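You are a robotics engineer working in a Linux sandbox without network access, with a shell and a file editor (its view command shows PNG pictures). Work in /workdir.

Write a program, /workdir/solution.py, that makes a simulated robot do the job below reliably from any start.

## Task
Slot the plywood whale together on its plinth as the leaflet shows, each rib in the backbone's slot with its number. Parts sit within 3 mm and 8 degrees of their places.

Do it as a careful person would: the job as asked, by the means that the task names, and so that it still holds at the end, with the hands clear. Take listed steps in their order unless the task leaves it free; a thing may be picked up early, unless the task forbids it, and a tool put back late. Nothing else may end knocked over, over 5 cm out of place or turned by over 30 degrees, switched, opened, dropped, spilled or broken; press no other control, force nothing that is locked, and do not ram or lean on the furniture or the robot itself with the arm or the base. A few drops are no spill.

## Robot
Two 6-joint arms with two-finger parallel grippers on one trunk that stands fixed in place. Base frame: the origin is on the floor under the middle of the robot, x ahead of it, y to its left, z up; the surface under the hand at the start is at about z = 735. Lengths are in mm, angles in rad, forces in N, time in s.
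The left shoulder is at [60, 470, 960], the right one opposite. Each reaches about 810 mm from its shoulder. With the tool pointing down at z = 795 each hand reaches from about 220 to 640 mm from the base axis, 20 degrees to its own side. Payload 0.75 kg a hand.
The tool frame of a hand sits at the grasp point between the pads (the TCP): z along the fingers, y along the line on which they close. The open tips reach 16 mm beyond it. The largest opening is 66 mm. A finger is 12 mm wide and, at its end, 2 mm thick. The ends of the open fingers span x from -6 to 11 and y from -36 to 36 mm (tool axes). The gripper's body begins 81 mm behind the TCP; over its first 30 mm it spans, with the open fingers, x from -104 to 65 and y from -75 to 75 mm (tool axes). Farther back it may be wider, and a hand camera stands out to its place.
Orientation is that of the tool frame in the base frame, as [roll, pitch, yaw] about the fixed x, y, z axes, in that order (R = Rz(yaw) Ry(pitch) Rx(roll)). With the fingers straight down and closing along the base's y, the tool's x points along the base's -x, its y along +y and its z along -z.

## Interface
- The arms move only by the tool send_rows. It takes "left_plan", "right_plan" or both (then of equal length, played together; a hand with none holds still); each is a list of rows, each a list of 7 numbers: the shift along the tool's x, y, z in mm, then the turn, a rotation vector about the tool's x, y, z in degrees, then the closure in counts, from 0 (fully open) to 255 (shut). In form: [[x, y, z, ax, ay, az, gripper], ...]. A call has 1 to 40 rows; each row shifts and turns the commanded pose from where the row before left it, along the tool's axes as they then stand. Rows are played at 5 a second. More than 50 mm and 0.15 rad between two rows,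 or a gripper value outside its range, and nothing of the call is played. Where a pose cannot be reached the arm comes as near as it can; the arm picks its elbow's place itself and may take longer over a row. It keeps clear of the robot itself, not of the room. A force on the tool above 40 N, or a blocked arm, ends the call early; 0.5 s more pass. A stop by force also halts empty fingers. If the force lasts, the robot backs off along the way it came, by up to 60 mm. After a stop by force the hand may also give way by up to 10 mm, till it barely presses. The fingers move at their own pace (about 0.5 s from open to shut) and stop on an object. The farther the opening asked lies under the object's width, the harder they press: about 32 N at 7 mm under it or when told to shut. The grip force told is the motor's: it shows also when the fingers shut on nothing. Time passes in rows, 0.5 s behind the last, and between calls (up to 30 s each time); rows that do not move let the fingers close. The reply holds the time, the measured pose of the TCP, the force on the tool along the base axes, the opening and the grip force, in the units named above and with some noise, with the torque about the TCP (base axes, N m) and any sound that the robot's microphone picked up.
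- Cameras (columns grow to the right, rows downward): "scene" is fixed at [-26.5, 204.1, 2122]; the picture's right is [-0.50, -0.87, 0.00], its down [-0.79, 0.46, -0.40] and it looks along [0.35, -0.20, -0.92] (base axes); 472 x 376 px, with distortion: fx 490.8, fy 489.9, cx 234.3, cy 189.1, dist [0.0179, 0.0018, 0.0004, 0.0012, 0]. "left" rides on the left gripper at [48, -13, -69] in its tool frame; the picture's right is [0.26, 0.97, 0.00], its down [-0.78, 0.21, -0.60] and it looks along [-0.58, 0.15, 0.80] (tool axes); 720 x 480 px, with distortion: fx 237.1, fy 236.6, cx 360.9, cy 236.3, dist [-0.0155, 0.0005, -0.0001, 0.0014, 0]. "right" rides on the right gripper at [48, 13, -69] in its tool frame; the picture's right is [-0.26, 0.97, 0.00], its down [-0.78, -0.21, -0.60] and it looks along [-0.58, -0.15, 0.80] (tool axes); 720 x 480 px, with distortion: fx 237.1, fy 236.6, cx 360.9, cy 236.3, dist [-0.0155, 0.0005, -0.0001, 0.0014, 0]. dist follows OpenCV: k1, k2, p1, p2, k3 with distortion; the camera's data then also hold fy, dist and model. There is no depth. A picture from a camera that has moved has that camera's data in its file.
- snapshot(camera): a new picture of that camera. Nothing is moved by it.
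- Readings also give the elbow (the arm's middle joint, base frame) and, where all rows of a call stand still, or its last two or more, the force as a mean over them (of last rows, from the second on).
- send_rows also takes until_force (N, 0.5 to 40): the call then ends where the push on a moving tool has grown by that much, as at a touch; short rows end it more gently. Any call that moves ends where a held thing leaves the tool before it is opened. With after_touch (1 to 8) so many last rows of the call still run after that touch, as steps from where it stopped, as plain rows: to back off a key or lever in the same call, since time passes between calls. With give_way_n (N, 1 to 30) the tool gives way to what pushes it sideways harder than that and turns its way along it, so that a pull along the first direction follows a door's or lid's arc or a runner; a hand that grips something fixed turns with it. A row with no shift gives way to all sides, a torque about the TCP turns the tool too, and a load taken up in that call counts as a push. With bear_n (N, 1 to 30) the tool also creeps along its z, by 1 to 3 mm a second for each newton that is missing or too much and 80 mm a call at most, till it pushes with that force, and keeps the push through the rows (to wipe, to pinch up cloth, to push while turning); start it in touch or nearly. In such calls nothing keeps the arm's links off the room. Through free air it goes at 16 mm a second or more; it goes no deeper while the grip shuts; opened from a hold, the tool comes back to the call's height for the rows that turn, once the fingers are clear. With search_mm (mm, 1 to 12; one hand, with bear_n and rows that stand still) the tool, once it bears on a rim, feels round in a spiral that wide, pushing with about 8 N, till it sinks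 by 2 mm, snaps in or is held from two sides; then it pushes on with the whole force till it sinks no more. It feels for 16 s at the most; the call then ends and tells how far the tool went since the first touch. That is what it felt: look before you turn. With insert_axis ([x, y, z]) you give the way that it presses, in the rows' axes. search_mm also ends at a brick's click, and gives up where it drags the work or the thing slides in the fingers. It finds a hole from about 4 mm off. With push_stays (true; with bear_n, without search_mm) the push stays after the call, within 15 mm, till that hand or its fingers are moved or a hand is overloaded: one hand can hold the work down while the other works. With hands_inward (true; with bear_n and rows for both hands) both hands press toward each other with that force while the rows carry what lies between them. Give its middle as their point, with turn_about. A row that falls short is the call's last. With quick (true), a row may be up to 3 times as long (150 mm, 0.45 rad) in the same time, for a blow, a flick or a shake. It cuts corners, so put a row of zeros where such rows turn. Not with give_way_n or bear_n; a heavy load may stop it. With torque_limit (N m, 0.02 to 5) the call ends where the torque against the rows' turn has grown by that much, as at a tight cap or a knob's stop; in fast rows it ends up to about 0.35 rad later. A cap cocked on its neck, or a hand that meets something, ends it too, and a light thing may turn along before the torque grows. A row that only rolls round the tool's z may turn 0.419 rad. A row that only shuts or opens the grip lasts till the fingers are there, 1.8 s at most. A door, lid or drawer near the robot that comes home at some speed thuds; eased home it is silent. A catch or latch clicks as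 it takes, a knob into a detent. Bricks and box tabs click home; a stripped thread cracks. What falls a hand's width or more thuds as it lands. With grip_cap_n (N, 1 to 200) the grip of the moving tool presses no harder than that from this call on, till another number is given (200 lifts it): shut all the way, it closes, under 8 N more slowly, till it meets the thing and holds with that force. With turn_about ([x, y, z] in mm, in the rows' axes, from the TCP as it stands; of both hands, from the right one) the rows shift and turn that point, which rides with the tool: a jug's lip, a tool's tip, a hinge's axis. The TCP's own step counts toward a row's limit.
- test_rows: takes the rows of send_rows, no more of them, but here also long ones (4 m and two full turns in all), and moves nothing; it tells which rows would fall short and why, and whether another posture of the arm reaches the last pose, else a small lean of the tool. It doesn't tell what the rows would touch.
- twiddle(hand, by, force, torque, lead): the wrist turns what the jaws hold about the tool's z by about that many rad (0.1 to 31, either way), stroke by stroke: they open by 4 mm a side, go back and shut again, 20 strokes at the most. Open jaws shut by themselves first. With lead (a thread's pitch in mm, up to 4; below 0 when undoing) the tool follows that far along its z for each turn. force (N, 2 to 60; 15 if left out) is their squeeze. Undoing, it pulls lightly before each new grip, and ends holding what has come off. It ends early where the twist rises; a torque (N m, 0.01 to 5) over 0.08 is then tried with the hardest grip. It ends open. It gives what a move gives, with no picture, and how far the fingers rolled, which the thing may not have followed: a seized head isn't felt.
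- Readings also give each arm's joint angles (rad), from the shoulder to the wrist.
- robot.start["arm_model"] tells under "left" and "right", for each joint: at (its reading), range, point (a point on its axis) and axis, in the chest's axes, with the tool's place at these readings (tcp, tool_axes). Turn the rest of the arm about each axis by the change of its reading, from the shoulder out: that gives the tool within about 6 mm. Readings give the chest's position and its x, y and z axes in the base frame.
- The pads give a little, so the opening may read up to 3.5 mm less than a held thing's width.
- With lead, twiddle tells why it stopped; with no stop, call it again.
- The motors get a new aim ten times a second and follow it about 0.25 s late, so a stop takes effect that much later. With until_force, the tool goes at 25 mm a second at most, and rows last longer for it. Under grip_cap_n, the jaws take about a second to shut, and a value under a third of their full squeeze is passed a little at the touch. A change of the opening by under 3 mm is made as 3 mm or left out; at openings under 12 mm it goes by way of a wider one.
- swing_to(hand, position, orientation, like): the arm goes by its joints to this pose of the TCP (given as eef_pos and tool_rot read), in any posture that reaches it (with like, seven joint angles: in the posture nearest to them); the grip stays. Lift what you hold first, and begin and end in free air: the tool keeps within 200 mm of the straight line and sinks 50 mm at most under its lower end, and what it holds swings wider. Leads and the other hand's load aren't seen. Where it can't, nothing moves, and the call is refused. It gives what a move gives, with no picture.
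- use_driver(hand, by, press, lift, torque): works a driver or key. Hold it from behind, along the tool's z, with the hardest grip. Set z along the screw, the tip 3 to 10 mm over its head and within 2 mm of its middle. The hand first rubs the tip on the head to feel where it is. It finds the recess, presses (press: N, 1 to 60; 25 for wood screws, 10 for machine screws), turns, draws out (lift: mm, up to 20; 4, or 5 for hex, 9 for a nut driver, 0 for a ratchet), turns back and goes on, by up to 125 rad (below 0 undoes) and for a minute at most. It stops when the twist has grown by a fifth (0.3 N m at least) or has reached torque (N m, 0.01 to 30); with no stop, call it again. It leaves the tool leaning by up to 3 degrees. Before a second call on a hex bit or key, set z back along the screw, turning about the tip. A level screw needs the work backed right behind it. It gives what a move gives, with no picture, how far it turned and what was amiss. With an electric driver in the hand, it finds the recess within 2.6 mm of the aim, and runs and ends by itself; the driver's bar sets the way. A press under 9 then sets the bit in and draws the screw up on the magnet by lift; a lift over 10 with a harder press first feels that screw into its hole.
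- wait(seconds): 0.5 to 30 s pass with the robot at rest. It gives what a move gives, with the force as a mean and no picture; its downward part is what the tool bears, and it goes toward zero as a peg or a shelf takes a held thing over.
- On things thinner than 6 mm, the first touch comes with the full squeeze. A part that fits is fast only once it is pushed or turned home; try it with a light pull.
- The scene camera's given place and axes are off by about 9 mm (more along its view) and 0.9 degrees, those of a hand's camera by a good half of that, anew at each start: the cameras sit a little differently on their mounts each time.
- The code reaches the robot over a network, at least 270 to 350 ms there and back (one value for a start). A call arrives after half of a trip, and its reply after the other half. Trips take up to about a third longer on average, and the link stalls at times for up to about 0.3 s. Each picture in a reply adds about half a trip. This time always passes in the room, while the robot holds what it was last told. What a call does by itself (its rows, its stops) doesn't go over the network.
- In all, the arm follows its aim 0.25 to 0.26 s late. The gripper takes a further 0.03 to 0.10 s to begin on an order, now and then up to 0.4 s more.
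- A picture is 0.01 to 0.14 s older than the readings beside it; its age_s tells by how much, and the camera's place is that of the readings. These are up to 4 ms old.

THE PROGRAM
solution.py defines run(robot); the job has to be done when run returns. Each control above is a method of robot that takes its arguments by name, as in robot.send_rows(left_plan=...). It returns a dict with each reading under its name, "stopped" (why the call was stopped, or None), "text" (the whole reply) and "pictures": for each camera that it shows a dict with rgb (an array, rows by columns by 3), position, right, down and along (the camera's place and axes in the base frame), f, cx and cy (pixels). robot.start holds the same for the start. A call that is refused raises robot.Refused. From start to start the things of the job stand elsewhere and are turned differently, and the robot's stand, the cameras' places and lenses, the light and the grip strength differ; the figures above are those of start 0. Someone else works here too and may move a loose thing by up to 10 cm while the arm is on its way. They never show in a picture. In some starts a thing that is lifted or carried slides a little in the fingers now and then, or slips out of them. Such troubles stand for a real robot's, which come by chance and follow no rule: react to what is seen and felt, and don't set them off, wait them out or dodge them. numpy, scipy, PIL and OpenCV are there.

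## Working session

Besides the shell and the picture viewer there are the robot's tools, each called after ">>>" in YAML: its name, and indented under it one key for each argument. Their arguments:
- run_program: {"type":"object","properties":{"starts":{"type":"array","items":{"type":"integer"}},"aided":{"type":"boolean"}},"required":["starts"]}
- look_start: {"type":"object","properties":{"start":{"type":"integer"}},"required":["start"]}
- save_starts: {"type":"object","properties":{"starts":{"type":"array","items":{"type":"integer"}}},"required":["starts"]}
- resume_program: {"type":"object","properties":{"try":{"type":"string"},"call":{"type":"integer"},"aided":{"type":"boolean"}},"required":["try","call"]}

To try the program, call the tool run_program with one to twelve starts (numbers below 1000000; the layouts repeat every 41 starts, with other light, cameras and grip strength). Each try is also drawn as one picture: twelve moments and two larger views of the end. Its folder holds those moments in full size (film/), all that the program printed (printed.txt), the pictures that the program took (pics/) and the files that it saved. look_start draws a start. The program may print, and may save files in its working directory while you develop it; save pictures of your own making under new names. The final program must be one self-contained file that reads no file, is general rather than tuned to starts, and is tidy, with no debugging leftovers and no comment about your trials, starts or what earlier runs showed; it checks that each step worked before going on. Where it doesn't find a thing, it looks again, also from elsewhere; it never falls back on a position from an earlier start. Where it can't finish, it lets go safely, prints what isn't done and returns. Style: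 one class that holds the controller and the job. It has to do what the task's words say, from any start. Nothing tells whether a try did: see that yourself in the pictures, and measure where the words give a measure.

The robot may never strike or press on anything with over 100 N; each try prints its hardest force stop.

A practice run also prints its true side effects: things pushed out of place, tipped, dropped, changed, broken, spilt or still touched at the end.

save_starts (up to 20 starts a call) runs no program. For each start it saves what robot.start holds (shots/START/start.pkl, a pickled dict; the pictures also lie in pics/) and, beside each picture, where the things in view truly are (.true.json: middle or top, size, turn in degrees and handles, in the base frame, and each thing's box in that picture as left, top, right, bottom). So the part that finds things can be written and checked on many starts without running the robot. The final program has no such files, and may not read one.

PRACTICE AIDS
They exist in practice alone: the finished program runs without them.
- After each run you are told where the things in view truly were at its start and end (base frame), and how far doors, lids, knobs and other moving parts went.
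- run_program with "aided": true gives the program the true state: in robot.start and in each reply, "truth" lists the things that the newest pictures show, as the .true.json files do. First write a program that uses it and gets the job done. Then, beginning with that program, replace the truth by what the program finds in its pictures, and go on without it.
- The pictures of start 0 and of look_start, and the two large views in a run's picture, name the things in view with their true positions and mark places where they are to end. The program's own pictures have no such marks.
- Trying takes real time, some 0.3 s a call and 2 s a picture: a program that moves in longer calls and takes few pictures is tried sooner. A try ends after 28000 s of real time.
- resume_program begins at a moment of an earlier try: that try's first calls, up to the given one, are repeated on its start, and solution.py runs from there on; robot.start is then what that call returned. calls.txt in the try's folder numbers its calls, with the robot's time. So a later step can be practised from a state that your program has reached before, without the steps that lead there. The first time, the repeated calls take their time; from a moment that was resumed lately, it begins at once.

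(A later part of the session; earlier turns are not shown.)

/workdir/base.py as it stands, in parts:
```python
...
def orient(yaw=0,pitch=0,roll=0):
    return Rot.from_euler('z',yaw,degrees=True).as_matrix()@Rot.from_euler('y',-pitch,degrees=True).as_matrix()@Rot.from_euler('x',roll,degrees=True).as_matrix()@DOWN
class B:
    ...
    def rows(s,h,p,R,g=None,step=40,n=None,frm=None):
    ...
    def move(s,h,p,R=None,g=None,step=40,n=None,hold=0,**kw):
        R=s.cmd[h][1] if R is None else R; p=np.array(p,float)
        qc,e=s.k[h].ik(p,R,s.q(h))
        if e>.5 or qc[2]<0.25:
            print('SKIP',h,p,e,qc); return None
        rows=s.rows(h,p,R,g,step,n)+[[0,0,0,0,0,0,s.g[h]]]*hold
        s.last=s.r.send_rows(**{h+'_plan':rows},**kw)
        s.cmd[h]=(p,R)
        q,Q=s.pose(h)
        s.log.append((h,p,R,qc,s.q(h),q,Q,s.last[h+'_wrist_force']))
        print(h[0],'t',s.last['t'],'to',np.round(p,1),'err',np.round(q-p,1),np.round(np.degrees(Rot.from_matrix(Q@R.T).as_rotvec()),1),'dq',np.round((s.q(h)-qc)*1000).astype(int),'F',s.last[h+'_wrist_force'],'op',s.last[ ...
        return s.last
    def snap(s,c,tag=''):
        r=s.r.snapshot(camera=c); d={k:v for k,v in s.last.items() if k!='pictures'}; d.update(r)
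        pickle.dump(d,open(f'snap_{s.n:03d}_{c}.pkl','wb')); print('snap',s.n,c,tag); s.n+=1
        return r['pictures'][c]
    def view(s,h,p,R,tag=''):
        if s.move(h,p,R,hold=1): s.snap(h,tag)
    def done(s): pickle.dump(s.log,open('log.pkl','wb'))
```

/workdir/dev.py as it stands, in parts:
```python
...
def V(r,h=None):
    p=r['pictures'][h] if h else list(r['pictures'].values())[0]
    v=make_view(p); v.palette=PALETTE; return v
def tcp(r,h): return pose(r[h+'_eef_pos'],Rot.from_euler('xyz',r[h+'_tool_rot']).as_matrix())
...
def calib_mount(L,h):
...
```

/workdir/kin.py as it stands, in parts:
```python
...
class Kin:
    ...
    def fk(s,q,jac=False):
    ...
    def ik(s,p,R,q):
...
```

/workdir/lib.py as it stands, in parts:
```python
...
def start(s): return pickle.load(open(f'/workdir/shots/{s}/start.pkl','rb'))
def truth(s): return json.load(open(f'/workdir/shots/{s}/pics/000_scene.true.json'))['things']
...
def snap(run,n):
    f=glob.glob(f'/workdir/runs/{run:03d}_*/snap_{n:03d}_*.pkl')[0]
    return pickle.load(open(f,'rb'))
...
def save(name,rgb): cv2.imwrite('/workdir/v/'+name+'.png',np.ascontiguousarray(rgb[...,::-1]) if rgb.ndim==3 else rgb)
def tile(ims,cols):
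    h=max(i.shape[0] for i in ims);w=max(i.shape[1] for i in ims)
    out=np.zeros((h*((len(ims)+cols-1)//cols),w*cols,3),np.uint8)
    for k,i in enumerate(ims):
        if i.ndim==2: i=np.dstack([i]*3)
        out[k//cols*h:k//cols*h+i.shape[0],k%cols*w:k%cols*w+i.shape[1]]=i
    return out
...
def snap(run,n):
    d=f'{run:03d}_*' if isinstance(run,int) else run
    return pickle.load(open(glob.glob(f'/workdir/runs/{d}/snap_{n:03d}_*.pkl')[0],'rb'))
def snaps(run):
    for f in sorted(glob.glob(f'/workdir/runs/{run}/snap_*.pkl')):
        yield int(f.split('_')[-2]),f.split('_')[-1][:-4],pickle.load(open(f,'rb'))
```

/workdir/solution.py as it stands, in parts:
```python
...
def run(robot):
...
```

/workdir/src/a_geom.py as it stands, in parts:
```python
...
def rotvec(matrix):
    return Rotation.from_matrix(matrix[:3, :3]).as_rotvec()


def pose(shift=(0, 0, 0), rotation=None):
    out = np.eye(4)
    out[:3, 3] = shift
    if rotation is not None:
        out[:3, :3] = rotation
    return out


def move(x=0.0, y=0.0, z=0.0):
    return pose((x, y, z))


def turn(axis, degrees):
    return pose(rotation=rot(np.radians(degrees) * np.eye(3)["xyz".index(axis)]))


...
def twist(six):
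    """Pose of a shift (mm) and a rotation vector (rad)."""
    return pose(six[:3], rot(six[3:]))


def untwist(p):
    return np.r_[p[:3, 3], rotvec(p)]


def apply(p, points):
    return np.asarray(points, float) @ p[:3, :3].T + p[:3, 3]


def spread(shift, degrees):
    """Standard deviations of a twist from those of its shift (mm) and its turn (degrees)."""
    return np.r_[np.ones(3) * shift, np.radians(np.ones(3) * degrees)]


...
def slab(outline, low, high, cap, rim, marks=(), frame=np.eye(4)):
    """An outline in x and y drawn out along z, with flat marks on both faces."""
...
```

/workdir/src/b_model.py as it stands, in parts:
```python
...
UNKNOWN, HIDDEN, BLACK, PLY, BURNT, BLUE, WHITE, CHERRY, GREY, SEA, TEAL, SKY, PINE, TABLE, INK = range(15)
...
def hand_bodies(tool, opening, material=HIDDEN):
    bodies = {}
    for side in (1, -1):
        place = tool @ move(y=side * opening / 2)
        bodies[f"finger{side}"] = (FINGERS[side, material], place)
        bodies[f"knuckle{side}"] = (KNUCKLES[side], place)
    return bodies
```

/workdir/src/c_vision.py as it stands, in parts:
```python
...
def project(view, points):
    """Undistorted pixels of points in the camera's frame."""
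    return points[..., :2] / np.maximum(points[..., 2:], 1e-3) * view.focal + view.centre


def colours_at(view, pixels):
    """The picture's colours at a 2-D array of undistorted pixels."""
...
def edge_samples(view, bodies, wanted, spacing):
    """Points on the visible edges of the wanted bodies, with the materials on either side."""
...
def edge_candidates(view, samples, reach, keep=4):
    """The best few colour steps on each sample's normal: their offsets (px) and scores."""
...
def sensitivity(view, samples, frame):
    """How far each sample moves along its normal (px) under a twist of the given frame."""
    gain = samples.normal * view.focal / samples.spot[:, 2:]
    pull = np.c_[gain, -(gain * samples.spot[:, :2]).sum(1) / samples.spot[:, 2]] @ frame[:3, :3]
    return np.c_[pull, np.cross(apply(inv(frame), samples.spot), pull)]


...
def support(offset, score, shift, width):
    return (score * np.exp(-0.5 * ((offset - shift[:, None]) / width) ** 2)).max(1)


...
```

View /workdir/v/a.png

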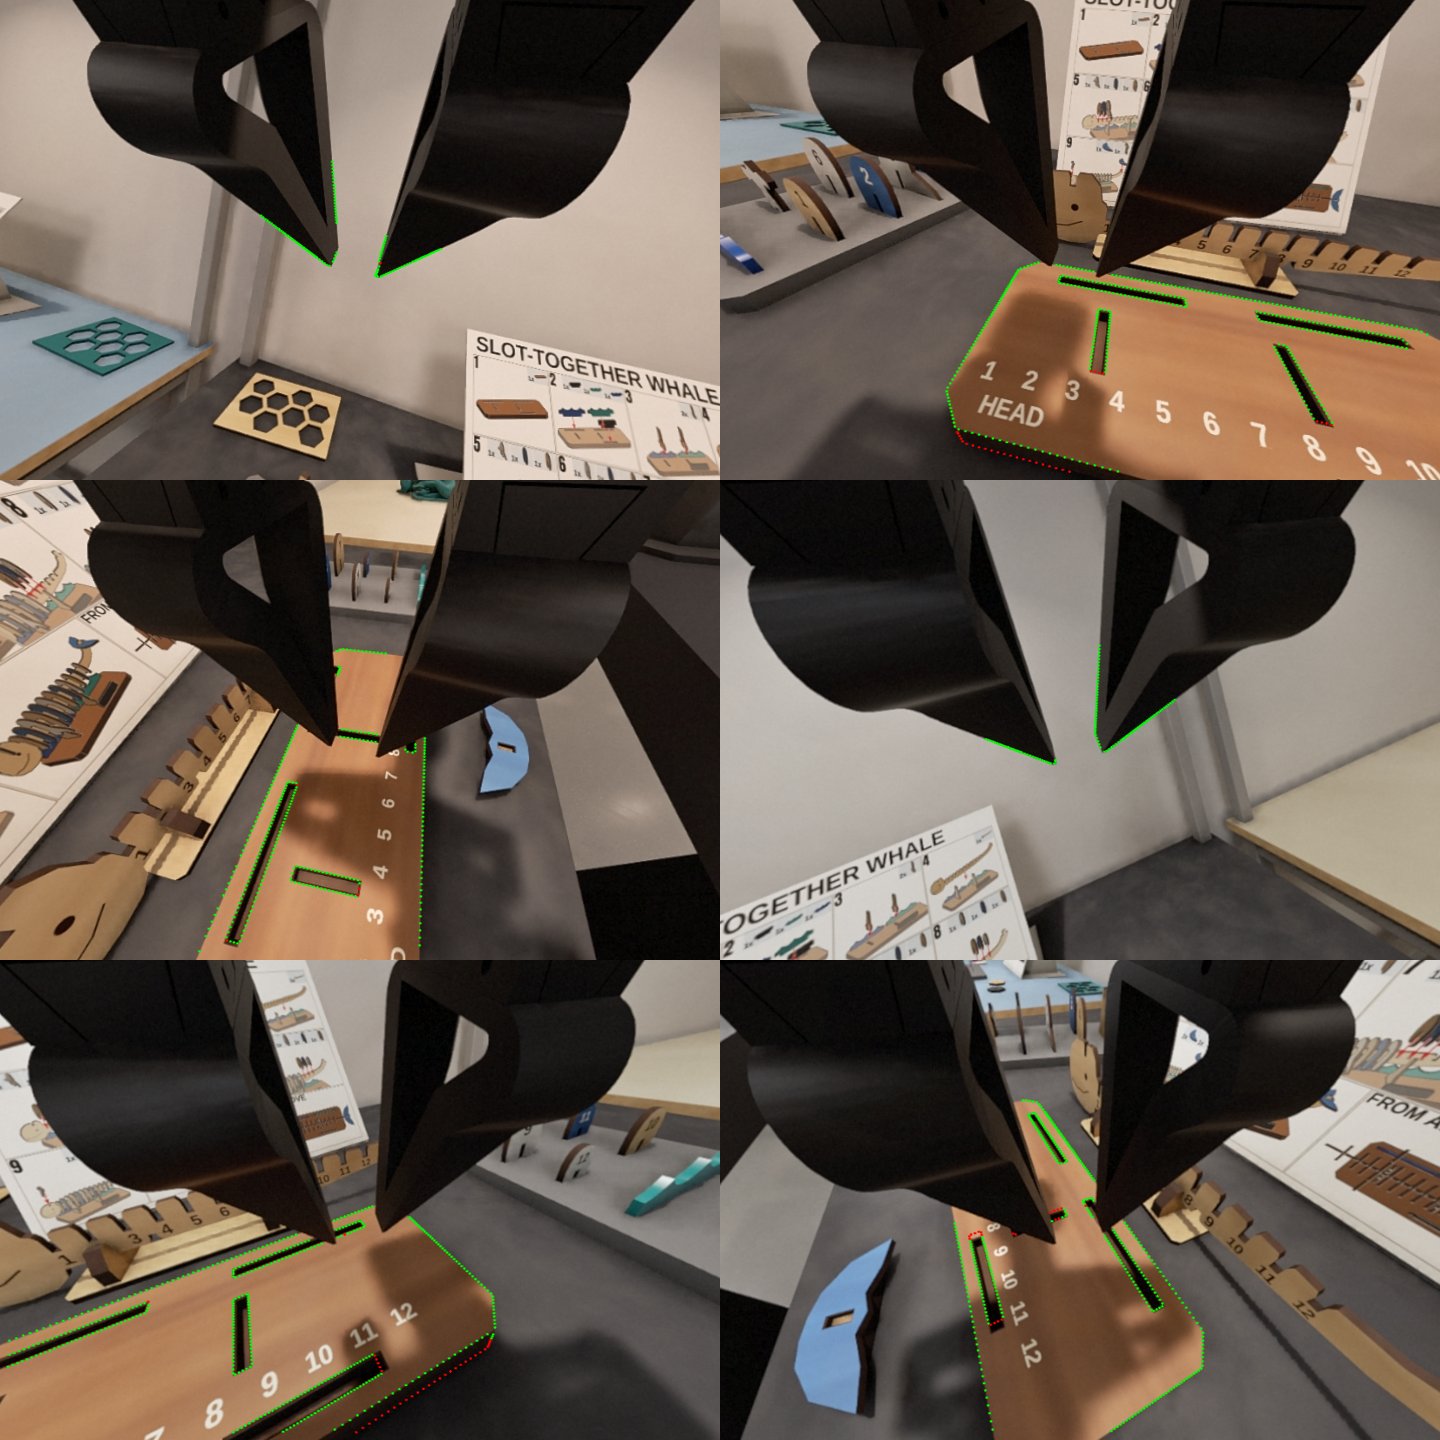

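```bash
cd /workdir; cat >> dev.py <<'E'
def shape_ba(build,params,sig,frames,iters=(4,3,3,2),verbose=True,extra=None):
    """build(params)->{name:(mesh,pose in model frame)}; frames: Records(view,place(model->cam),extra bodies,wanted,sigma)"""
    keys=list(params); x0=np.array([params[k] for k in keys],float); x=x0.copy(); sg=np.array([sig.get(k,sig['*']) for k in keys])
    for reach in iters:
        B0=build(dict(zip(keys,x))); names=list(B0); dP=[]
        for i in range(len(x)):
            y=x.copy(); y[i]+=.01; B1=build(dict(zip(keys,y)))
            dP.append({n:(apply(B1[n][1],B1[n][0].points)-apply(B0[n][1],B0[n][0].points))/.01 for n in names})
        dP={n:np.array([d[n] for d in dP]) for n in names}
        L=[]
        for f in frames:
            nm=[n for n in names if not hasattr(f,'only') or n in f.only]
            bodies=[(B0[n][0],f.place@B0[n][1]) for n in nm]+list(f.extra.values())
            s=edge_samples(f.view,bodies,range(len(nm)),3); off,sc=edge_candidates(f.view,s,reach)
            Jc=sensitivity(f.view,s,np.eye(4)); pull=Jc[:,:3]@f.place[:3,:3]; Js=np.zeros((len(sc),len(x)))
            for b,n in enumerate(nm):
                m=s.body==b; e=B0[n][0].edges[s.edge[m]]; P=apply(bodies[b][1],B0[n][0].points)
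                sh=(np.linalg.norm(s.spot[m]-P[e[:,0]],axis=1)/np.linalg.norm(P[e[:,1]]-P[e[:,0]],axis=1))[None,:,None]
                Js[m]=np.einsum('knj,nj->nk',dP[n][:,e[:,0]]*(1-sh)+dP[n][:,e[:,1]]*sh,pull[m])
            L.append(Record(Jc=Jc,Js=Js,off=off,sc=sc,d=np.zeros(6),s=s))
        dx=np.zeros(len(x))
        for w in np.array((2,1.5,1.2,1,.8,.6,.6))*(1 if reach<5 else 1.6):
            H=np.diag(1/sg**2); g=-(x+dx-x0)/sg**2; keep=[]
            for l,f in zip(L,frames):
                miss=l.off-(l.Jc@l.d+l.Js@dx)[:,None]; W=l.sc*np.exp(-.5*(miss/w)**2); W/=W.sum(1,keepdims=True)+.12; W*=.25/w**2
                ws=W.sum(1); r=(W*miss).sum(1); pr=1/getattr(f,'sigma',spread(5,2))**2
                A=(l.Jc.T*ws)@l.Jc+np.diag(pr); Bm=(l.Jc.T*ws)@l.Js; gc=l.Jc.T@r-l.d*pr; Ai=np.linalg.inv(A)
                H+=(l.Js.T*ws)@l.Js-Bm.T@Ai@Bm; g+=l.Js.T@r-Bm.T@Ai@gc; keep.append((Ai,Bm,gc))
            d=np.linalg.solve(H,g); dx+=d
            for l,(Ai,Bm,gc) in zip(L,keep): l.d+=Ai@(gc-Bm@d)
        x+=dx; rs=[]
        for l,f in zip(L,frames):
            f.place=twist(l.d)@f.place; l.s.shift=l.Jc@l.d+l.Js@dx; l.s.support=support(l.off,l.sc,l.s.shift,1.); f.samples=l.s
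            rs.append(np.where(l.sc>.1,abs(l.off-l.s.shift[:,None]),9).min(1))
        rs=np.concatenate(rs)
    if verbose:
        print('n',len(rs),'inl',(rs<1).mean().round(3),'med',np.median(rs[rs<1]).round(3))
        sd=np.sqrt(np.diag(np.linalg.inv(H))); print(' '.join(f'{k}={v:.2f}'+(f'(±{s:.1f})' if s>.15 else '') for k,v,s in zip(keys,x,sd)))
    return dict(zip(keys,x))
E
cat > ba1.py <<'E'
from dev import *
out=pickle.load(open('cal.pkl','rb'))
frames=[];mounts={}
for run,s in(('006_start0',0),('006_start14',14)):
    S=list(snaps(run)); t=truth(s)[0]; P=move(*t['centre'][:2],735)@turn('z',t['yaw'])
    for h in('left','right'):
        L=[r for n,hh,r in S if hh==h]; M,_,_=calib_mount([L[0],L[3]],h); mounts[s,h]=M
        for r,row in zip(L[6:],out[s,h]):
            f=Record(view=V(r,h),place=inv(row[1]@M)@P,extra=hand_bodies(inv(M),r[h+'_opening']))
            res=fit(f.view,{'p':(PLINTH,f.place),**f.extra},[(['p'],inv(M),spread(2,1))],['p'],(3,))
            if res.hits['p']>.92*res.seen['p']: frames.append(f)
pickle.dump(mounts,open('mounts.pkl','wb'))
def build(p):
    S=[box(p[f'{k}u']-p[f'{k}l']/2,p[f'{k}u']+p[f'{k}l']/2,p[f'{k}v']-p[f'{k}w']/2,p[f'{k}v']+p[f'{k}w']/2) for k in 'abcde']
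    return {'p':(slab(box(-165,165,-p['W'],p['W'],p['c']),p['z0'],20,CHERRY,BURNT,[(s,INK) for s in S]),np.eye(4))}
p=dict(W=63,c=14,z0=0)
for k,v in zip('abcde',[(-77.5,46,102,9),(77.5,46,102,9),(-89,0,9,46),(31,0,9,46),(56.5,-50,71,9)]): p.update({k+a:b for a,b in zip('uvlw',v)})
print(len(frames)); p=shape_ba(build,p,{'*':2},frames)
# colours
import collections
C=collections.defaultdict(list)
for f in frames:
    s=f.samples;m=s.support>.2
    c=colours_at(f.view,s.pixel[m,None]+s.normal[m,None]*np.array([-2,2])[:,None])
    for k in(0,1):
        for a,b in zip(s.sides[m,k],c[:,k]): C[a].append(b)
for k,v in C.items(): print(k,np.percentile(v,[10,50,90],axis=0).round().tolist())
E
python3 ba1.py
```

```text
78
n 33784 inl 0.997 med 0.097
W=63.08 c=14.11 z0=2.26(±0.3) au=-77.96 av=46.83 al=102.46 aw=8.48 bu=77.89 bv=46.84 bl=102.43 bw=8.49 cu=-87.95 cv=-0.12 cl=8.62 cw=46.59 du=31.90 dv=-0.07 dl=8.61 dw=46.47 eu=59.87 ev=-49.95 el=72.53 ew=8.67
0 [[27.0, 20.0, 16.0], [71.0, 59.0, 52.0], [86.0, 75.0, 66.0]]
7 [[99.0, 60.0, 37.0], [176.0, 119.0, 78.0], [199.0, 141.0, 95.0]]
14 [[9.0, 2.0, 0.0], [38.0, 21.0, 11.0], [85.0, 53.0, 34.0]]
4 [[16.0, 7.0, 2.0], [20.0, 11.0, 6.0], [37.0, 24.0, 17.0]]
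```

```bash
cd /workdir; python3 - <<'E'
s=open('src/b_model.py').read()
import re
a=s.index('PLINTH=');b=s.index('\n',a)
s=s[:a]+'''def mouth(x,y,length,width): return (box(x-length/2,x+length/2,y-width/2,y+width/2),INK)
PLINTH=slab(box(-165,165,-63,63,14),0,20,CHERRY,BURNT,[mouth(-78,46.9,102.5,8.55),mouth(78,46.9,102.5,8.55),mouth(-88,0,8.6,46.5),mouth(32,0,8.6,46.5),mouth(60,-50,72.5,8.6)])'''+s[b:]
open('src/b_model.py','w').write(s)
E
cat >> dev.py <<'E'
def rectv(v,place,x0,x1,y0,y1,res=.25,gamma=.8):
    """place: plane frame -> camera; returns image with x to the right, y up"""
    a,b=np.meshgrid(np.arange(x0,x1,res),np.arange(y1,y0,-res)); P=apply(place,np.dstack([a,b,0*a]))
    return (255*(np.clip(colours_at(v,project(v,P)),0,255)/255)**gamma).astype(np.uint8)
def grid(im,x0,y1,res,step=10):
    im=im.copy()
    for x in np.arange(np.ceil(x0/step)*step,x0+im.shape[1]*res,step):
        c=int(round((x-x0)/res)); im[::4,min(c,im.shape[1]-1)]=(0,255,255)
        if x%(2*step)==0: cv2.putText(im,'%d'%x,(c+2,12),0,.4,(255,255,0),1)
    for y in np.arange(np.floor(y1/step)*step,y1-im.shape[0]*res,-step):
        c=int(round((y1-y)/res)); im[min(c,im.shape[0]-1),::4]=(0,255,255); cv2.putText(im,'%d'%y,(2,c-2),0,.4,(255,255,0),1)
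    return im
UP=turn('x',90)
def P0(s): t=truth(s)[0]; return move(*t['centre'][:2],735)@turn('z',t['yaw'])
E
cat > bb.py <<'E'
from dev import *
mounts=pickle.load(open('mounts.pkl','rb')); out=pickle.load(open('cal.pkl','rb')); P=P0(0)
cams={}
for run,ns in(('005_start0',[0,1,2,3,4,5,6,7,21,22,23,24,25,26,27,28]),('006_start0',range(62))):
  for n,h,r in snaps(run):
    if n not in ns or tcp(r,h)[2,3]>1000: continue
    M=mounts[0,h]; E=twist(np.median([untwist(inv(a[0])@a[1]) for a in out[0,h]],0)); v=V(r,h)
    res=fit(v,{'p':(PLINTH,inv(tcp(r,h)@E@M)@P),**hand_bodies(inv(M),r[h+'_opening'])},[(['p'],inv(M),spread(3,1.2))],['p'],(24,10,6,3,3))
    cams[run,n]=Record(view=v,pose=P@inv(res.places['p']),extra=hand_bodies(inv(M),r[h+'_opening']),ok=res.hits['p']>.85*res.seen['p']>100,h=h)
    if run[2]=='5': print(n,res.hits['p'],res.seen['p'],end='; ')
pickle.dump(cams,open('cams.pkl','wb'))
def ray(c,uv):
    d=np.r_[(np.array([719-uv[0],479-uv[1]])-c.view.centre)/c.view.focal,1]; return c.pose[:3,3],c.pose[:3,:3]@d/np.linalg.norm(d)
def tri(L):
    A=sum(np.eye(3)-np.outer(d,d) for o,d in L); b=sum((np.eye(3)-np.outer(d,d))@o for o,d in L); return np.linalg.solve(A,b)
c=lambda n:cams['005_start0',n]
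a=tri([ray(c(6),(293,259)),ray(c(7),(412,289)),ray(c(5),(155,252)),ray(c(28),(74,370))])
b=tri([ray(c(5),(645,371)),ray(c(26),(311,323)),ray(c(27),(443,277)),ray(c(28),(588,239))])
print(a,b)
F=move(*a[:2],735)@turn('z',np.degrees(np.arctan2(*(b-a)[1::-1])))@UP
pickle.dump(F,open('F.pkl','wb'))
save('a',np.vstack([grid(rectv(c(n).view,inv(c(n).pose)@F,x0,x0+280,0,90,.2),x0,90,.2) for n,x0 in((5,-70),(28,70),(26,130))]))
E
python3 bb.py
```

```text
0 402 402; 1 410 410; 2 0 0; 3 0 0; 4 42 42; 5 154 160; 6 222 235; 7 55 55; 21 445 445; 22 459 459; 23 27 27; 24 25 25; 25 0 0; 26 8 20; 27 174 174; 28 193 193; [533.49 116.53 782.99] [ 545.38 -178.15  775.48]
```

View /workdir/v/a.png

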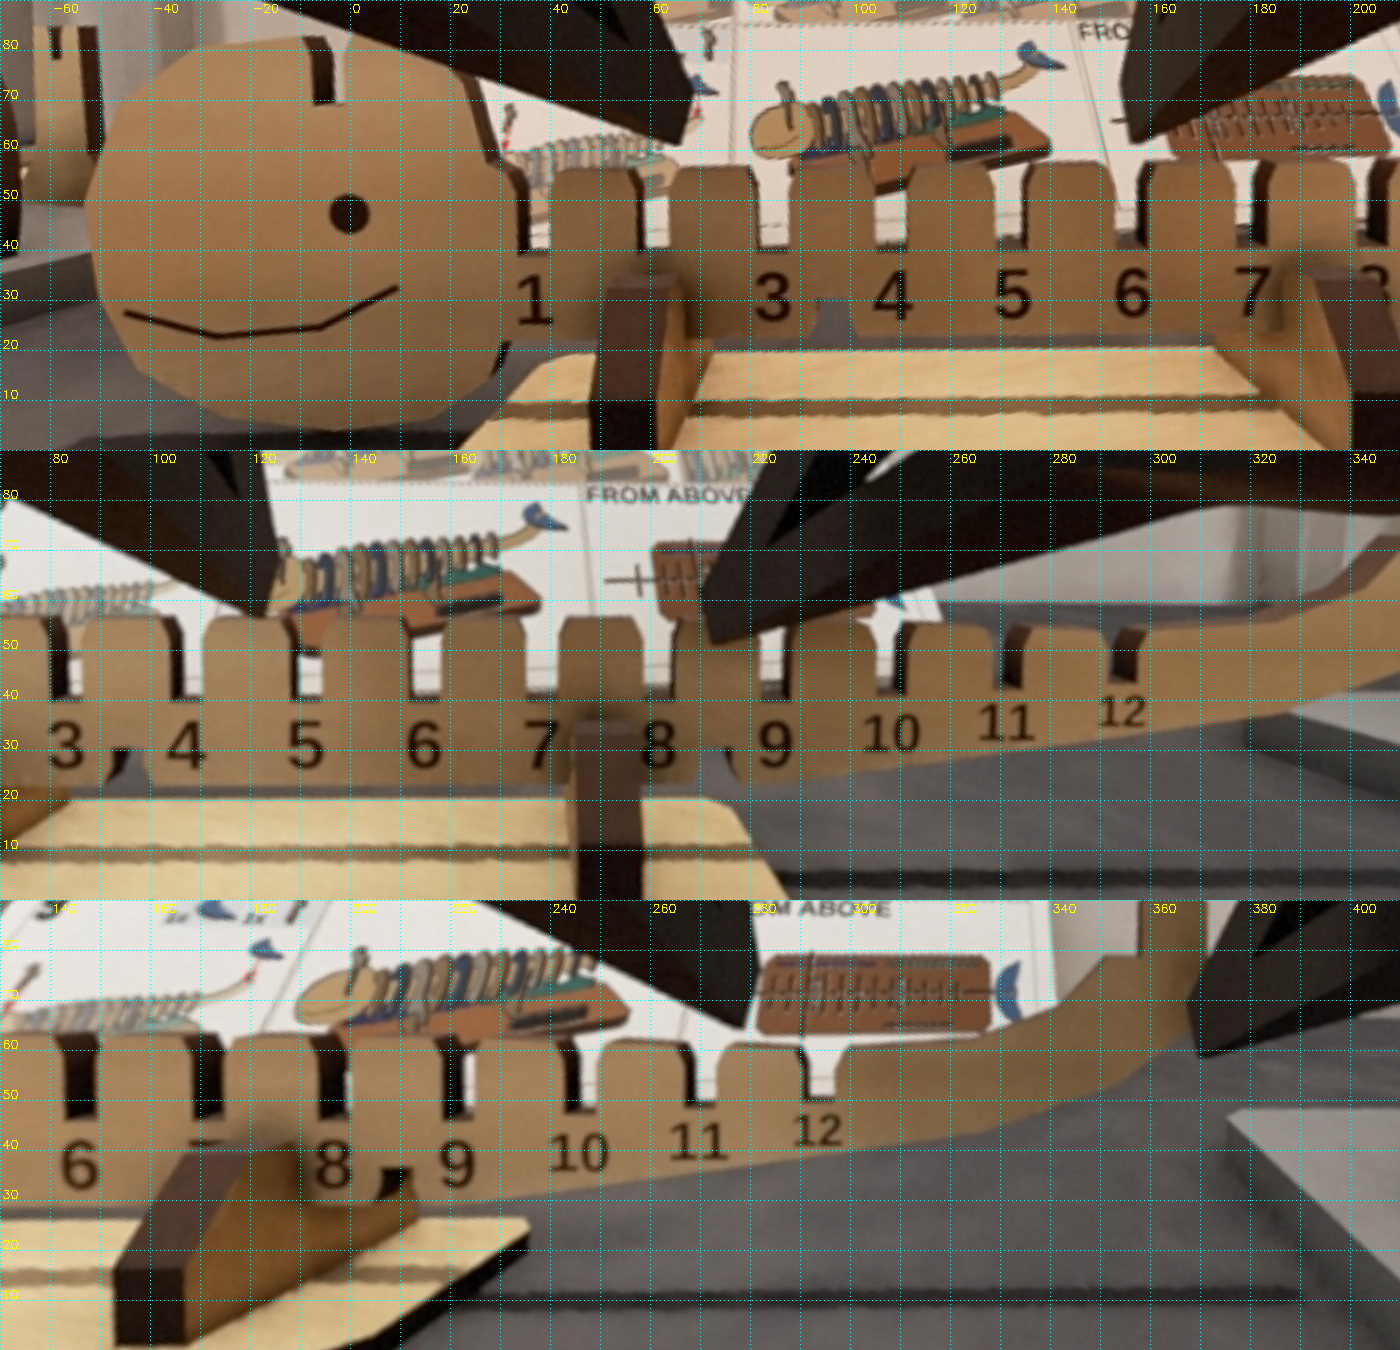

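```bash
cd /workdir; cat > mk.py <<'E'
from dev import *
cams=pickle.load(open('cams.pkl','rb'));F=pickle.load(open('F.pkl','rb'))@move(184.5,22.5)
c=lambda n:cams['005_start0',n]
A=[grid(rectv(c(n).view,inv(c(n).pose)@F@move(0,dy),x0,x0+116,-25,80,.25),x0,80,.25) for n,x0,dy in((5,-250,0),(6,-250,0),(26,90,7))]
T=move(290,-75,741)@turn('z',-90)
for n in (9,14,15): 
    k=cams['006_start0',n+6*(n==9)]; 
A+=[grid(rectv(k.view,inv(k.pose)@T,-58-10,58-10,-50,55,.25),-68,55,.25) for k in (cams['006_start0',15],cams['006_start0',45],cams['006_start0',48])]
save('a',tile(A,3))
E
python3 mk.py
```

```text
(no output)
```

View /workdir/v/a.png

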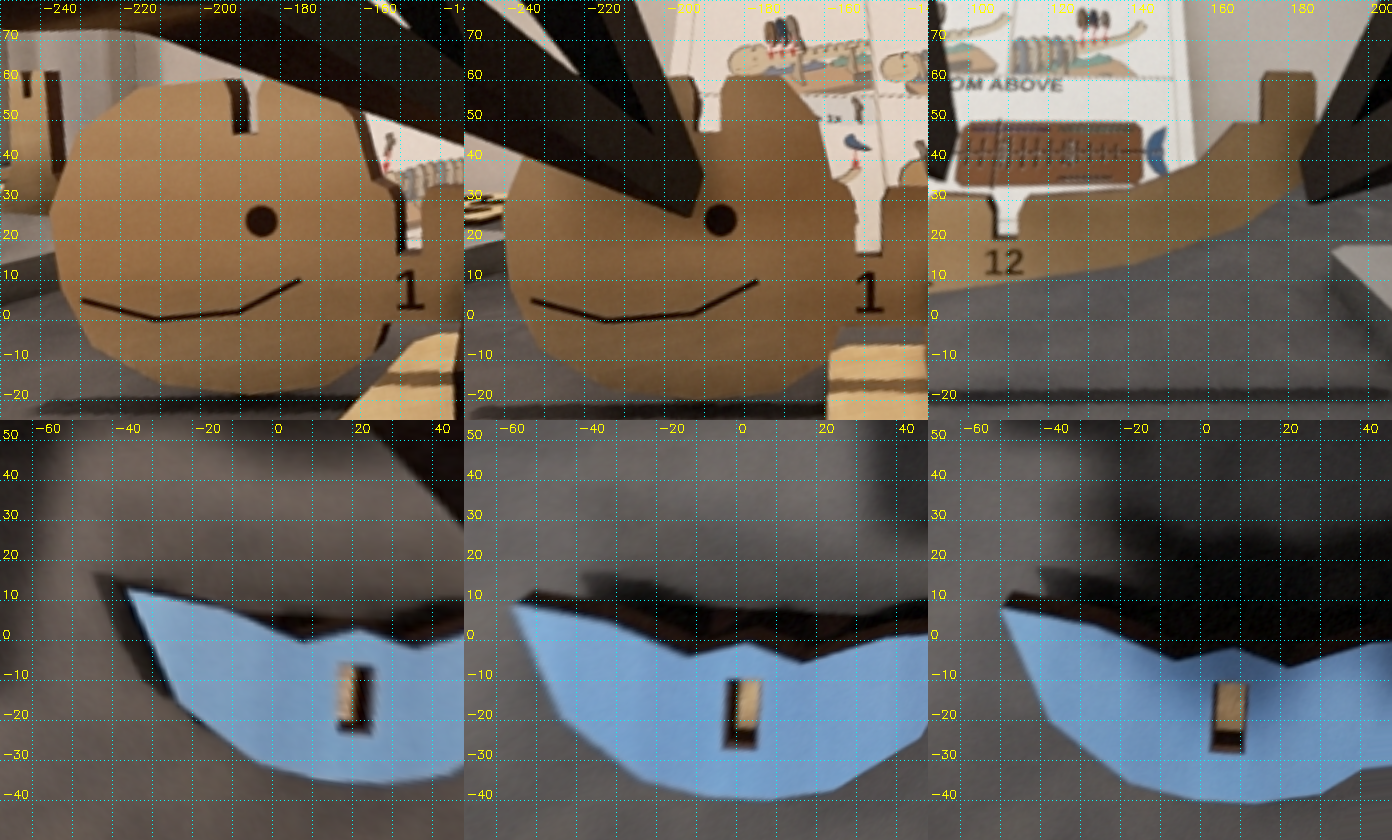

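```bash
cd /workdir; cat > mk.py <<'E'
from dev import *
mounts=pickle.load(open('mounts.pkl','rb')); out=pickle.load(open('cal.pkl','rb'))
E={h:twist(np.median([untwist(inv(a[0])@a[1]) for a in out[0,h]],0)) for h in('left','right')}
t=truth(0)
def cam(run,n,h):
    r=snap(run,n); return V(r,h),tcp(r,h)@E[h]@mounts[0,h]
RL=move(*t[3]['centre'][:2],755)@turn('z',t[3]['yaw']); RR=move(*t[4]['centre'][:2],755)@turn('z',t[4]['yaw'])
A=[]
for n in(11,17,20):
    v,C=cam('005_start0',n,'left'); A.append(grid(rectv(v,inv(C)@RL,-110,110,-60,330,.6),-110,330,.6,20))
for n in (14,):
    v=V(snap(3,n)); C=v.pose@inv(inv(v.pose)@v.pose); T=v.pose@inv(twist(np.zeros(6)))
    M0=pickle.load(open('fing.pkl','rb'))[1][1]; C=v.pose@inv(M0)@E['right']@mounts[0,'right']
    A.append(grid(rectv(v,inv(C)@RR,-110,110,-110,280,.6),-110,280,.6,20))
save('a',tile(A,4))
E
python3 mk.py
```

```text
(no output)
```

View /workdir/v/a.png

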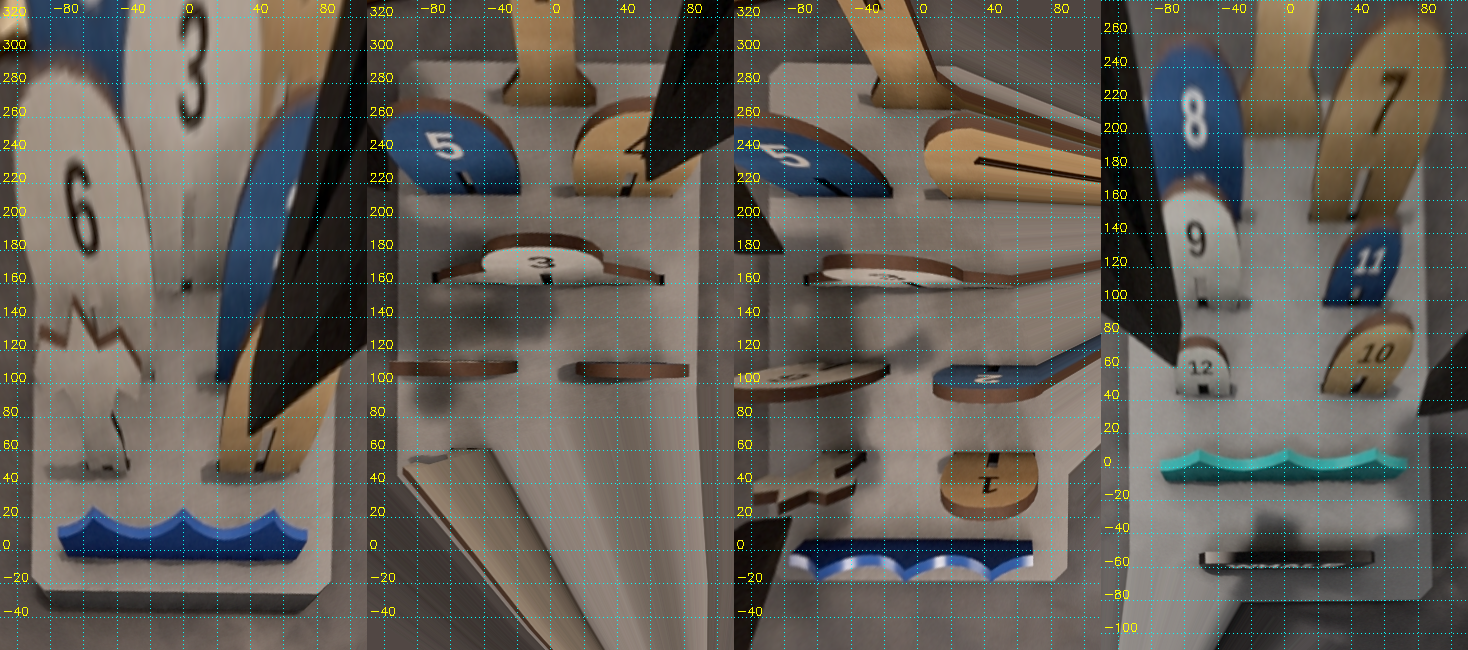

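```bash
cd /workdir; cat > cal2.py <<'E'
from dev import *
from kin import Kin
mounts=pickle.load(open('mounts.pkl','rb')); out=pickle.load(open('cal.pkl','rb'))
D={}
for run,s in(('006_start0',0),('006_start8',8),('006_start14',14)):
    S=list(snaps(run)); P=P0(s); log=pickle.load(open(f'runs/{run}/log.pkl','rb'))
    for h in('left','right'):
        L=[r for n,hh,r in S if hh==h]; M,_,_=calib_mount([L[0],L[3]],h); mounts[s,h]=M; k=Kin(start(s),h)
        E=twist(np.median([untwist(inv(a[0])@a[1]) for a in out[s,h]],0)); rows=[]
        lg=[l for l in log if l[0]==h]
        for r in L[6:]:
            v=V(r,h);T=tcp(r,h)
            res=fit(v,{'p':(PLINTH,inv(T@E@M)@P),**hand_bodies(inv(M),r[h+'_opening'])},[(['p'],inv(M),spread(3,1.3))],['p'],(24,10,6,3,3))
            q=np.array(r[h+'_joint angles'])[Kin.J]; i=[j for j,l in enumerate(lg) if np.allclose(l[4],q)][-1]
            # joint path of the move
            p0,R0,p1,R1=lg[i-1][1],lg[i-1][2],lg[i][1],lg[i][2]; qs=[lg[i-1][3]]
            for a in np.linspace(0,1,11)[1:]: qs.append(k.ik(p0+(p1-p0)*a,R0@rot(a*rotvec(R0.T@R1)),qs[-1])[0])
            if res.hits['p']>.85*res.seen['p']: rows.append(Record(T=T,Tt=P@inv(res.places['p'])@inv(M),q=q,qc=lg[i][3],qs=np.array(qs),qprev=lg[i-1][4],cov=res.covariance))
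            else: print('bad',s,h,res.hits,res.seen)
        D[s,h]=rows
pickle.dump(D,open('cal2.pkl','wb'));pickle.dump(mounts,open('mounts.pkl','wb'))
E
python3 cal2.py; cat > cal3.py <<'E'
from dev import *
from kin import Kin
D=pickle.load(open('cal2.pkl','rb'))
for key in[(0,'left'),(0,'right'),(14,'right')]:
    k=Kin(start(key[0]),key[1]); print(key)
    for r in D[key][:14]:
        x,R,J,P=k.fk(r.q,True); e=np.r_[r.Tt[:3,3]-r.T[:3,3],rotvec(r.Tt@inv(r.T))]
        print(r.q,'dq true',np.round(np.linalg.solve(J,e)*1000).astype(int),'dir',np.round((r.qs[-1]-r.qs[-4])*1000).astype(int),'sd',np.sqrt(np.diag(r.cov))[:3],np.linalg.norm(x-r.T[:3,3]).round(1))
E
python3 cal3.py
```

```text
bad 0 right {'p': 344} {'p': 437}
bad 8 left {'p': 129} {'p': 240}
bad 8 left {'p': 81} {'p': 249}
bad 8 left {'p': 62} {'p': 210}
bad 8 right {'p': 352} {'p': 433}
(0, 'left')
[0.8  0.69 1.27 0.01 1.18 0.79] dq true [-5 -2  1 10  4 20] dir [  66  151 -150    0   -1   66] sd [0.41 0.22 0.21] 0.4
[0.85 1.01 0.62 0.01 1.51 0.85] dq true [-5  3 -8  9 10 18] dir [  14  128 -260    0  132   14] sd [0.46 0.2  0.14] 0.6
[ 0.95  0.77  1.15 -0.31  1.05  1.08] dq true [-5 -1  3  6  2 21] dir [  30  -57  123 -114 -110   95] sd [0.31 0.17 0.19] 0.7
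[ 0.98  0.57  1.51 -0.36  0.91  1.19] dq true [-5 -1  2  8  3 19] dir [ 12 -53  96 -13 -37  31] sd [0.26 0.25 0.17] 1.0
[ 1.03  0.57  1.62 -0.78  0.77  1.57] dq true [-7 -1  4  8 -1 17] dir [  13    8   32 -138  -29  127] sd [0.26 0.16 0.22] 0.8
[ 1.09  0.74  1.27 -0.68  0.94  1.45] dq true [-5 -1  2  8  1 19] dir [  16   63 -125   29   57  -36] sd [0.3  0.16 0.2 ] 0.4
[0.92 0.85 0.89 0.   1.4  0.22] dq true [-6 -4  5  9  1 19] dir [ -41   94 -204  133  249 -289] sd [0.51 0.33 0.2 ] 0.1
[0.89 0.79 1.   0.   1.37 0.19] dq true [-6 -5  6 10  1 19] dir [-10 -25  35   0 -11 -10] sd [0.6  0.34 0.23] 0.8
[ 0.8   0.81  0.98  0.01  1.35 -0.77] dq true [-9  0 -2 12  6 17] dir [ -26   18  -14    0   -4 -288] sd [0.36 0.85 0.44] 0.7
[ 0.93  0.91  0.74  0.01  1.49 -0.65] dq true [-12   7 -15  17  16  12] dir [ 37  39 -93   0  55  37] sd [0.37 1.23 0.34] 0.4
[ 0.83  0.78  1.13  0.28  1.02 -0.85] dq true [-10  -3   6  17   0  10] dir [ -29  -32   97  101 -130  -88] sd [0.24 0.67 0.17] 0.4
[ 0.74  0.65  1.29  0.31  0.99 -0.97] dq true [-11   2  -2  18   7  12] dir [-30 -32  44   9  -3 -36] sd [0.28 0.79 0.35] 0.9
[ 0.96  0.94  0.78 -0.14  1.64 -0.61] dq true [-11   5 -14  13  15  13] dir [  60  129 -205 -100  229   57] sd [0.25 0.85 0.33] 0.7
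[ 0.94  0.9   0.84 -0.14  1.64 -0.62] dq true [-10   1  -6  12  10  13] dir [ -4 -19  19  -1   0  -4] sd [0.28 1.   0.38] 0.4
(0, 'right')
[ 0.78  0.75  1.1  -0.01  1.29  0.78] dq true [  0 -25  38  24 -45  88] dir [  58  169 -208    0   39   58] sd [0.49 0.23 0.13] 1.0
[ 0.81  0.56  1.42 -0.01  1.18  0.81] dq true [  1 -20  26  24 -36  88] dir [ 12 -61  91   0 -30  11] sd [0.32 0.3  0.3 ] 0.8
[ 0.81  0.5   1.61 -0.35  0.84  1.02] dq true [  2 -19  28  18 -38  95] dir [  -2  -10   55 -123 -102   86] sd [0.58 0.43 0.27] 0.5
[ 0.89  0.5   1.7  -0.4   0.79  1.15] dq true [  2 -19  26  20 -37  94] dir [ 24   1  22 -14 -14  39] sd [0.2  0.24 0.16] 0.7
[ 1.    0.63  1.42 -0.7   0.87  1.4 ] dq true [  3 -20  32  13 -39 103] dir [  31   55 -100  -83   37   60] sd [0.46 0.32 0.62] 0.7
[ 1.04  0.56  1.68 -0.81  0.77  1.6 ] dq true [  4 -17  24  17 -32 101] dir [ 11 -27  78 -37 -30  61] sd [0.11 0.16 0.1 ] 0.4
[ 0.83  0.81  1.03 -0.01  1.31  0.13] dq true [ -2 -28  45  28 -48  84] dir [ -45  150 -295  128  293 -308] sd [0.34 0.18 0.1 ] 0.4
[ 0.81  0.62  1.42 -0.01  1.13 -0.75] dq true [ -7 -18  24  33 -32  75] dir [ -20  -24   45    0  -21 -281] sd [0.25 0.43 0.37] 0.6
[ 0.76  0.67  1.28 -0.01  1.2  -0.81] dq true [ -8 -20  29  33 -36  75] dir [-16  25 -48   0  23 -16] sd [0.3  0.88 0.19] 0.4
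[ 0.64  0.57  1.48  0.34  0.93 -1.1 ] dq true [ -7 -18  27  33 -35  74] dir [ -35  -29   55  122  -68 -109] sd [0.31 0.71 0.17] 0.5
[ 0.7   0.56  1.6   0.36  0.81 -1.1 ] dq true [ -7 -18  28  37 -37  70] dir [ 18  -1  34   7 -36   3] sd [0.2  0.41 0.23] 0.6
[ 0.86  1.1   0.5  -0.18  1.74 -0.73] dq true [ -4 -54  98  31 -71  93] dir [  38  258 -484 -117  365   15] sd [0.33 0.61 0.2 ] 0.4
[ 0.93  0.87  0.92 -0.17  1.59 -0.62] dq true [ -6 -27  37  34 -40  83] dir [ 23 -59  90   5 -27  27] sd [0.3  0.53 0.38] 0.5
[0.77 0.88 0.96 0.17 1.35 1.43] dq true [ -1 -20  30  25 -36  83] dir [ -26  -78  164   51 -218  621] sd [0.43 0.57 0.17] 0.6
(14, 'right')
[ 0.87  0.97  0.68 -0.    1.5   0.87] dq true [ 14 -52 103 -10 -96  57] dir [  75  279 -430    0  150   75] sd [0.42 0.2  0.14] 0.5
[ 0.91  0.72  1.15 -0.    1.3   0.91] dq true [ 18 -26  51 -13 -73  62] dir [ 13 -70 112   0 -43  13] sd [0.35 0.27 0.26] 0.4
[ 0.91  0.64  1.37 -0.34  0.96  1.08] dq true [ 19 -25  50 -23 -64  74] dir [   0  -16   63 -116  -98   74] sd [0.59 0.45 0.38] 0.1
[ 0.98  0.63  1.45 -0.38  0.91  1.19] dq true [ 20 -20  43 -23 -57  73] dir [ 22   2  20 -10 -13  33] sd [0.15 0.16 0.13] 0.7
[ 1.08  0.81  1.07 -0.63  1.04  1.35] dq true [ 18 -21  47 -22 -55  69] dir [  25   73 -138  -71   49   28] sd [0.53 0.24 0.38] 0.4
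[ 1.11  0.71  1.4  -0.72  0.9   1.54] dq true [ 21 -14  34 -23 -44  72] dir [ 12 -34  91 -29 -36  57] sd [0.09 0.14 0.09] 0.4
[ 0.91  1.07  0.5  -0.01  1.56  0.21] dq true [  13  -70  141   -9 -113   57] dir [ -48  242 -484  131  381 -293] sd [0.49 0.3  0.13] 1.0
[ 0.96  0.89  0.91 -0.01  1.37  0.26] dq true [ 13 -28  55  -7 -68  57] dir [ 15 -49  93   0 -44  15] sd [0.29 0.29 0.3 ] 0.7
[ 0.91  0.77  1.14 -0.01  1.25 -0.66] dq true [ 10 -24  46  -4 -61  50] dir [ -17  -33   64    0  -31 -278] sd [0.19 0.63 0.31] 0.1
[ 0.85  0.83  0.98 -0.01  1.33 -0.71] dq true [  7 -27  53   1 -64  47] dir [-16  29 -57   0  28 -16] sd [0.33 0.92 0.3 ] 0.5
[ 0.75  0.69  1.25  0.29  1.   -0.95] dq true [  8 -26  52  -2 -68  43] dir [-30 -40  77 108 -93 -92] sd [0.32 0.7  0.32] 0.5
[ 0.81  0.68  1.38  0.3   0.87 -0.94] dq true [ 10 -24  47  -4 -66  46] dir [ 18  -1  33   3 -35   7] sd [0.19 0.47 0.16] 1.0
[0.86 1.13 0.4  0.17 1.61 1.55] dq true [  11  -89  182   -8 -130   41] dir [ -12  230 -455   53  307  697] sd [0.69 0.53 0.18] 0.4
[0.81 0.81 1.07 0.17 1.31 1.46] dq true [ 15 -31  54  -9 -75  53] dir [-15 -72 133   2 -57 -26] sd [0.49 0.31 0.25] 0.7
```

```bash
cd /workdir; sed -i "s/        print(h\[0\],'t'/        s.say(h[0],'t'/; s/; print('snap',s.n,c,tag)/; s.say('snap',s.n,c,tag)/; s/d.update(r)$/d.update(r); d['tag']=tag; d['cmd']=dict(s.cmd)/" base.py; cat >> base.py <<'E'
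    def say(s,*a): print(*a,file=open('log.txt','a'))
E
cat base.py > solution.py; cat >> solution.py <<'E'
def run(robot):
    b=B(robot)
    t=[x for x in robot.start['truth'] if x['name']=='slotted plinth'][0]; c=np.array(t['centre']); 
    for h,sg in(('left',1),('right',-1)):
        b.move(h,[520,sg*330,1120],orient(0,50))
        for g in(0,180):
            b.move(h,b.cmd[h][0],g=g,n=3); b.snap(h,'fingers')
        b.move(h,[420,sg*250,950],orient(0,0),g=225)
        R=orient(0,10); p=c+[35,sg*40,95]
        b.move(h,p+[0,0,50],R); b.view(h,p,R,'home')
        k=b.k[h]; q0=k.ik(p,R,b.q(h))[0]
        for j,st in((0,3),(1,6),(2,5),(3,8),(4,8),(5,10)):
            for a in (1,2,3,1,0,-1,-2,-3,-4,-6,-7,-5,-4,-3,-2,-1,0):
                q=q0.copy(); q[j]+=a*st/1000; x,Q=k.fk(q); b.move(h,x,Q,n=1)
                if a in(3,-1,-3,-7,-4,0): b.snap(h,f'j{j}')
        for dx,dy in((0,0),(0,0),(1,0),(1,1),(-1,-1)):
            b.move(h,p+[dx,dy,30],R)
            b.move(h,p+[dx,dy,0],R,step=10); b.snap(h,'down')
            for z in(4,8,16):
                b.move(h,p+[dx,dy,-z],R,step=2); b.snap(h,'down')
        b.move(h,p+[0,0,50],R)
        r=robot.test_rows(**{h+'_plan':[[0,0,-10,0,0,0,0]]}); b.say(r)
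        b.move(h,[420,sg*330,950],orient(0,0))
    b.done()
E
```

```text
(no output)
```

>>> run_program:
  starts: [0]
  aided: true

```text
start 0: the program ran to its end; ended at 395 s after 438 calls; force stops 0; side effects: none; picture: runs/007_start0/film.png
truly, at the start (base frame, mm): slotted plinth middle [418.0, -26.0, 745.0], turned -85.0 degrees; plywood leg middle [662.0, 349.0, 782.0], turned -100.0 degrees; plywood leg middle [617.0, -382.0, 782.0], turned -86.0 degrees; blue wave middle [396.0, 398.0, 757.0], turned -100.0 degrees; teal wave middle [402.0, -397.0, 757.0], turned -86.0 degrees; black name plate middle [348.0, -401.0, 756.0], turned -86.0 degrees; beige rib middle [441.0, 343.0, 772.0], turned -100.0 degrees; blue rib middle [494.0, 333.0, 776.0], turned -100.0 degrees; white flipper rib middle [556.0, 369.0, 779.0], turned -100.0 degrees; beige rib middle [600.0, 314.0, 780.0], turned -100.0 degrees; blue rib middle [617.0, 404.0, 779.0], turned -100.0 degrees; white rib middle [511.0, 424.0, 778.0], turned -100.0 degrees; beige rib middle [566.0, -432.0, 775.0], turned -86.0 degrees; blue rib middle [560.0, -340.0, 772.0], turned -86.0 degrees; white rib middle [506.0, -344.0, 769.0], turned -86.0 degrees; beige rib middle [459.0, -439.0, 766.0], turned -86.0 degrees
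truly, at the end (base frame, mm): slotted plinth middle [418.0, -26.0, 745.0], turned -85.0 degrees; plywood leg middle [662.0, 349.0, 782.0], turned -100.0 degrees; plywood leg middle [617.0, -382.0, 782.0], turned -86.0 degrees; blue wave middle [396.0, 398.0, 757.0], turned -100.0 degrees; teal wave middle [402.0, -397.0, 757.0], turned -86.0 degrees; black name plate middle [348.0, -401.0, 756.0], turned -86.0 degrees; beige rib middle [441.0, 343.0, 772.0], turned -100.0 degrees; blue rib middle [494.0, 333.0, 776.0], turned -100.0 degrees; white flipper rib middle [556.0, 369.0, 779.0], turned -100.0 degrees; beige rib middle [600.0, 314.0, 780.0], turned -100.0 degrees; blue rib middle [617.0, 404.0, 779.0], turned -100.0 degrees; white rib middle [511.0, 424.0, 778.0], turned -100.0 degrees; beige rib middle [566.0, -432.0, 775.0], turned -86.0 degrees; blue rib middle [560.0, -340.0, 772.0], turned -86.0 degrees; white rib middle [506.0, -344.0, 769.0], turned -86.0 degrees; beige rib middle [459.0, -439.0, 766.0], turned -86.0 degrees
```

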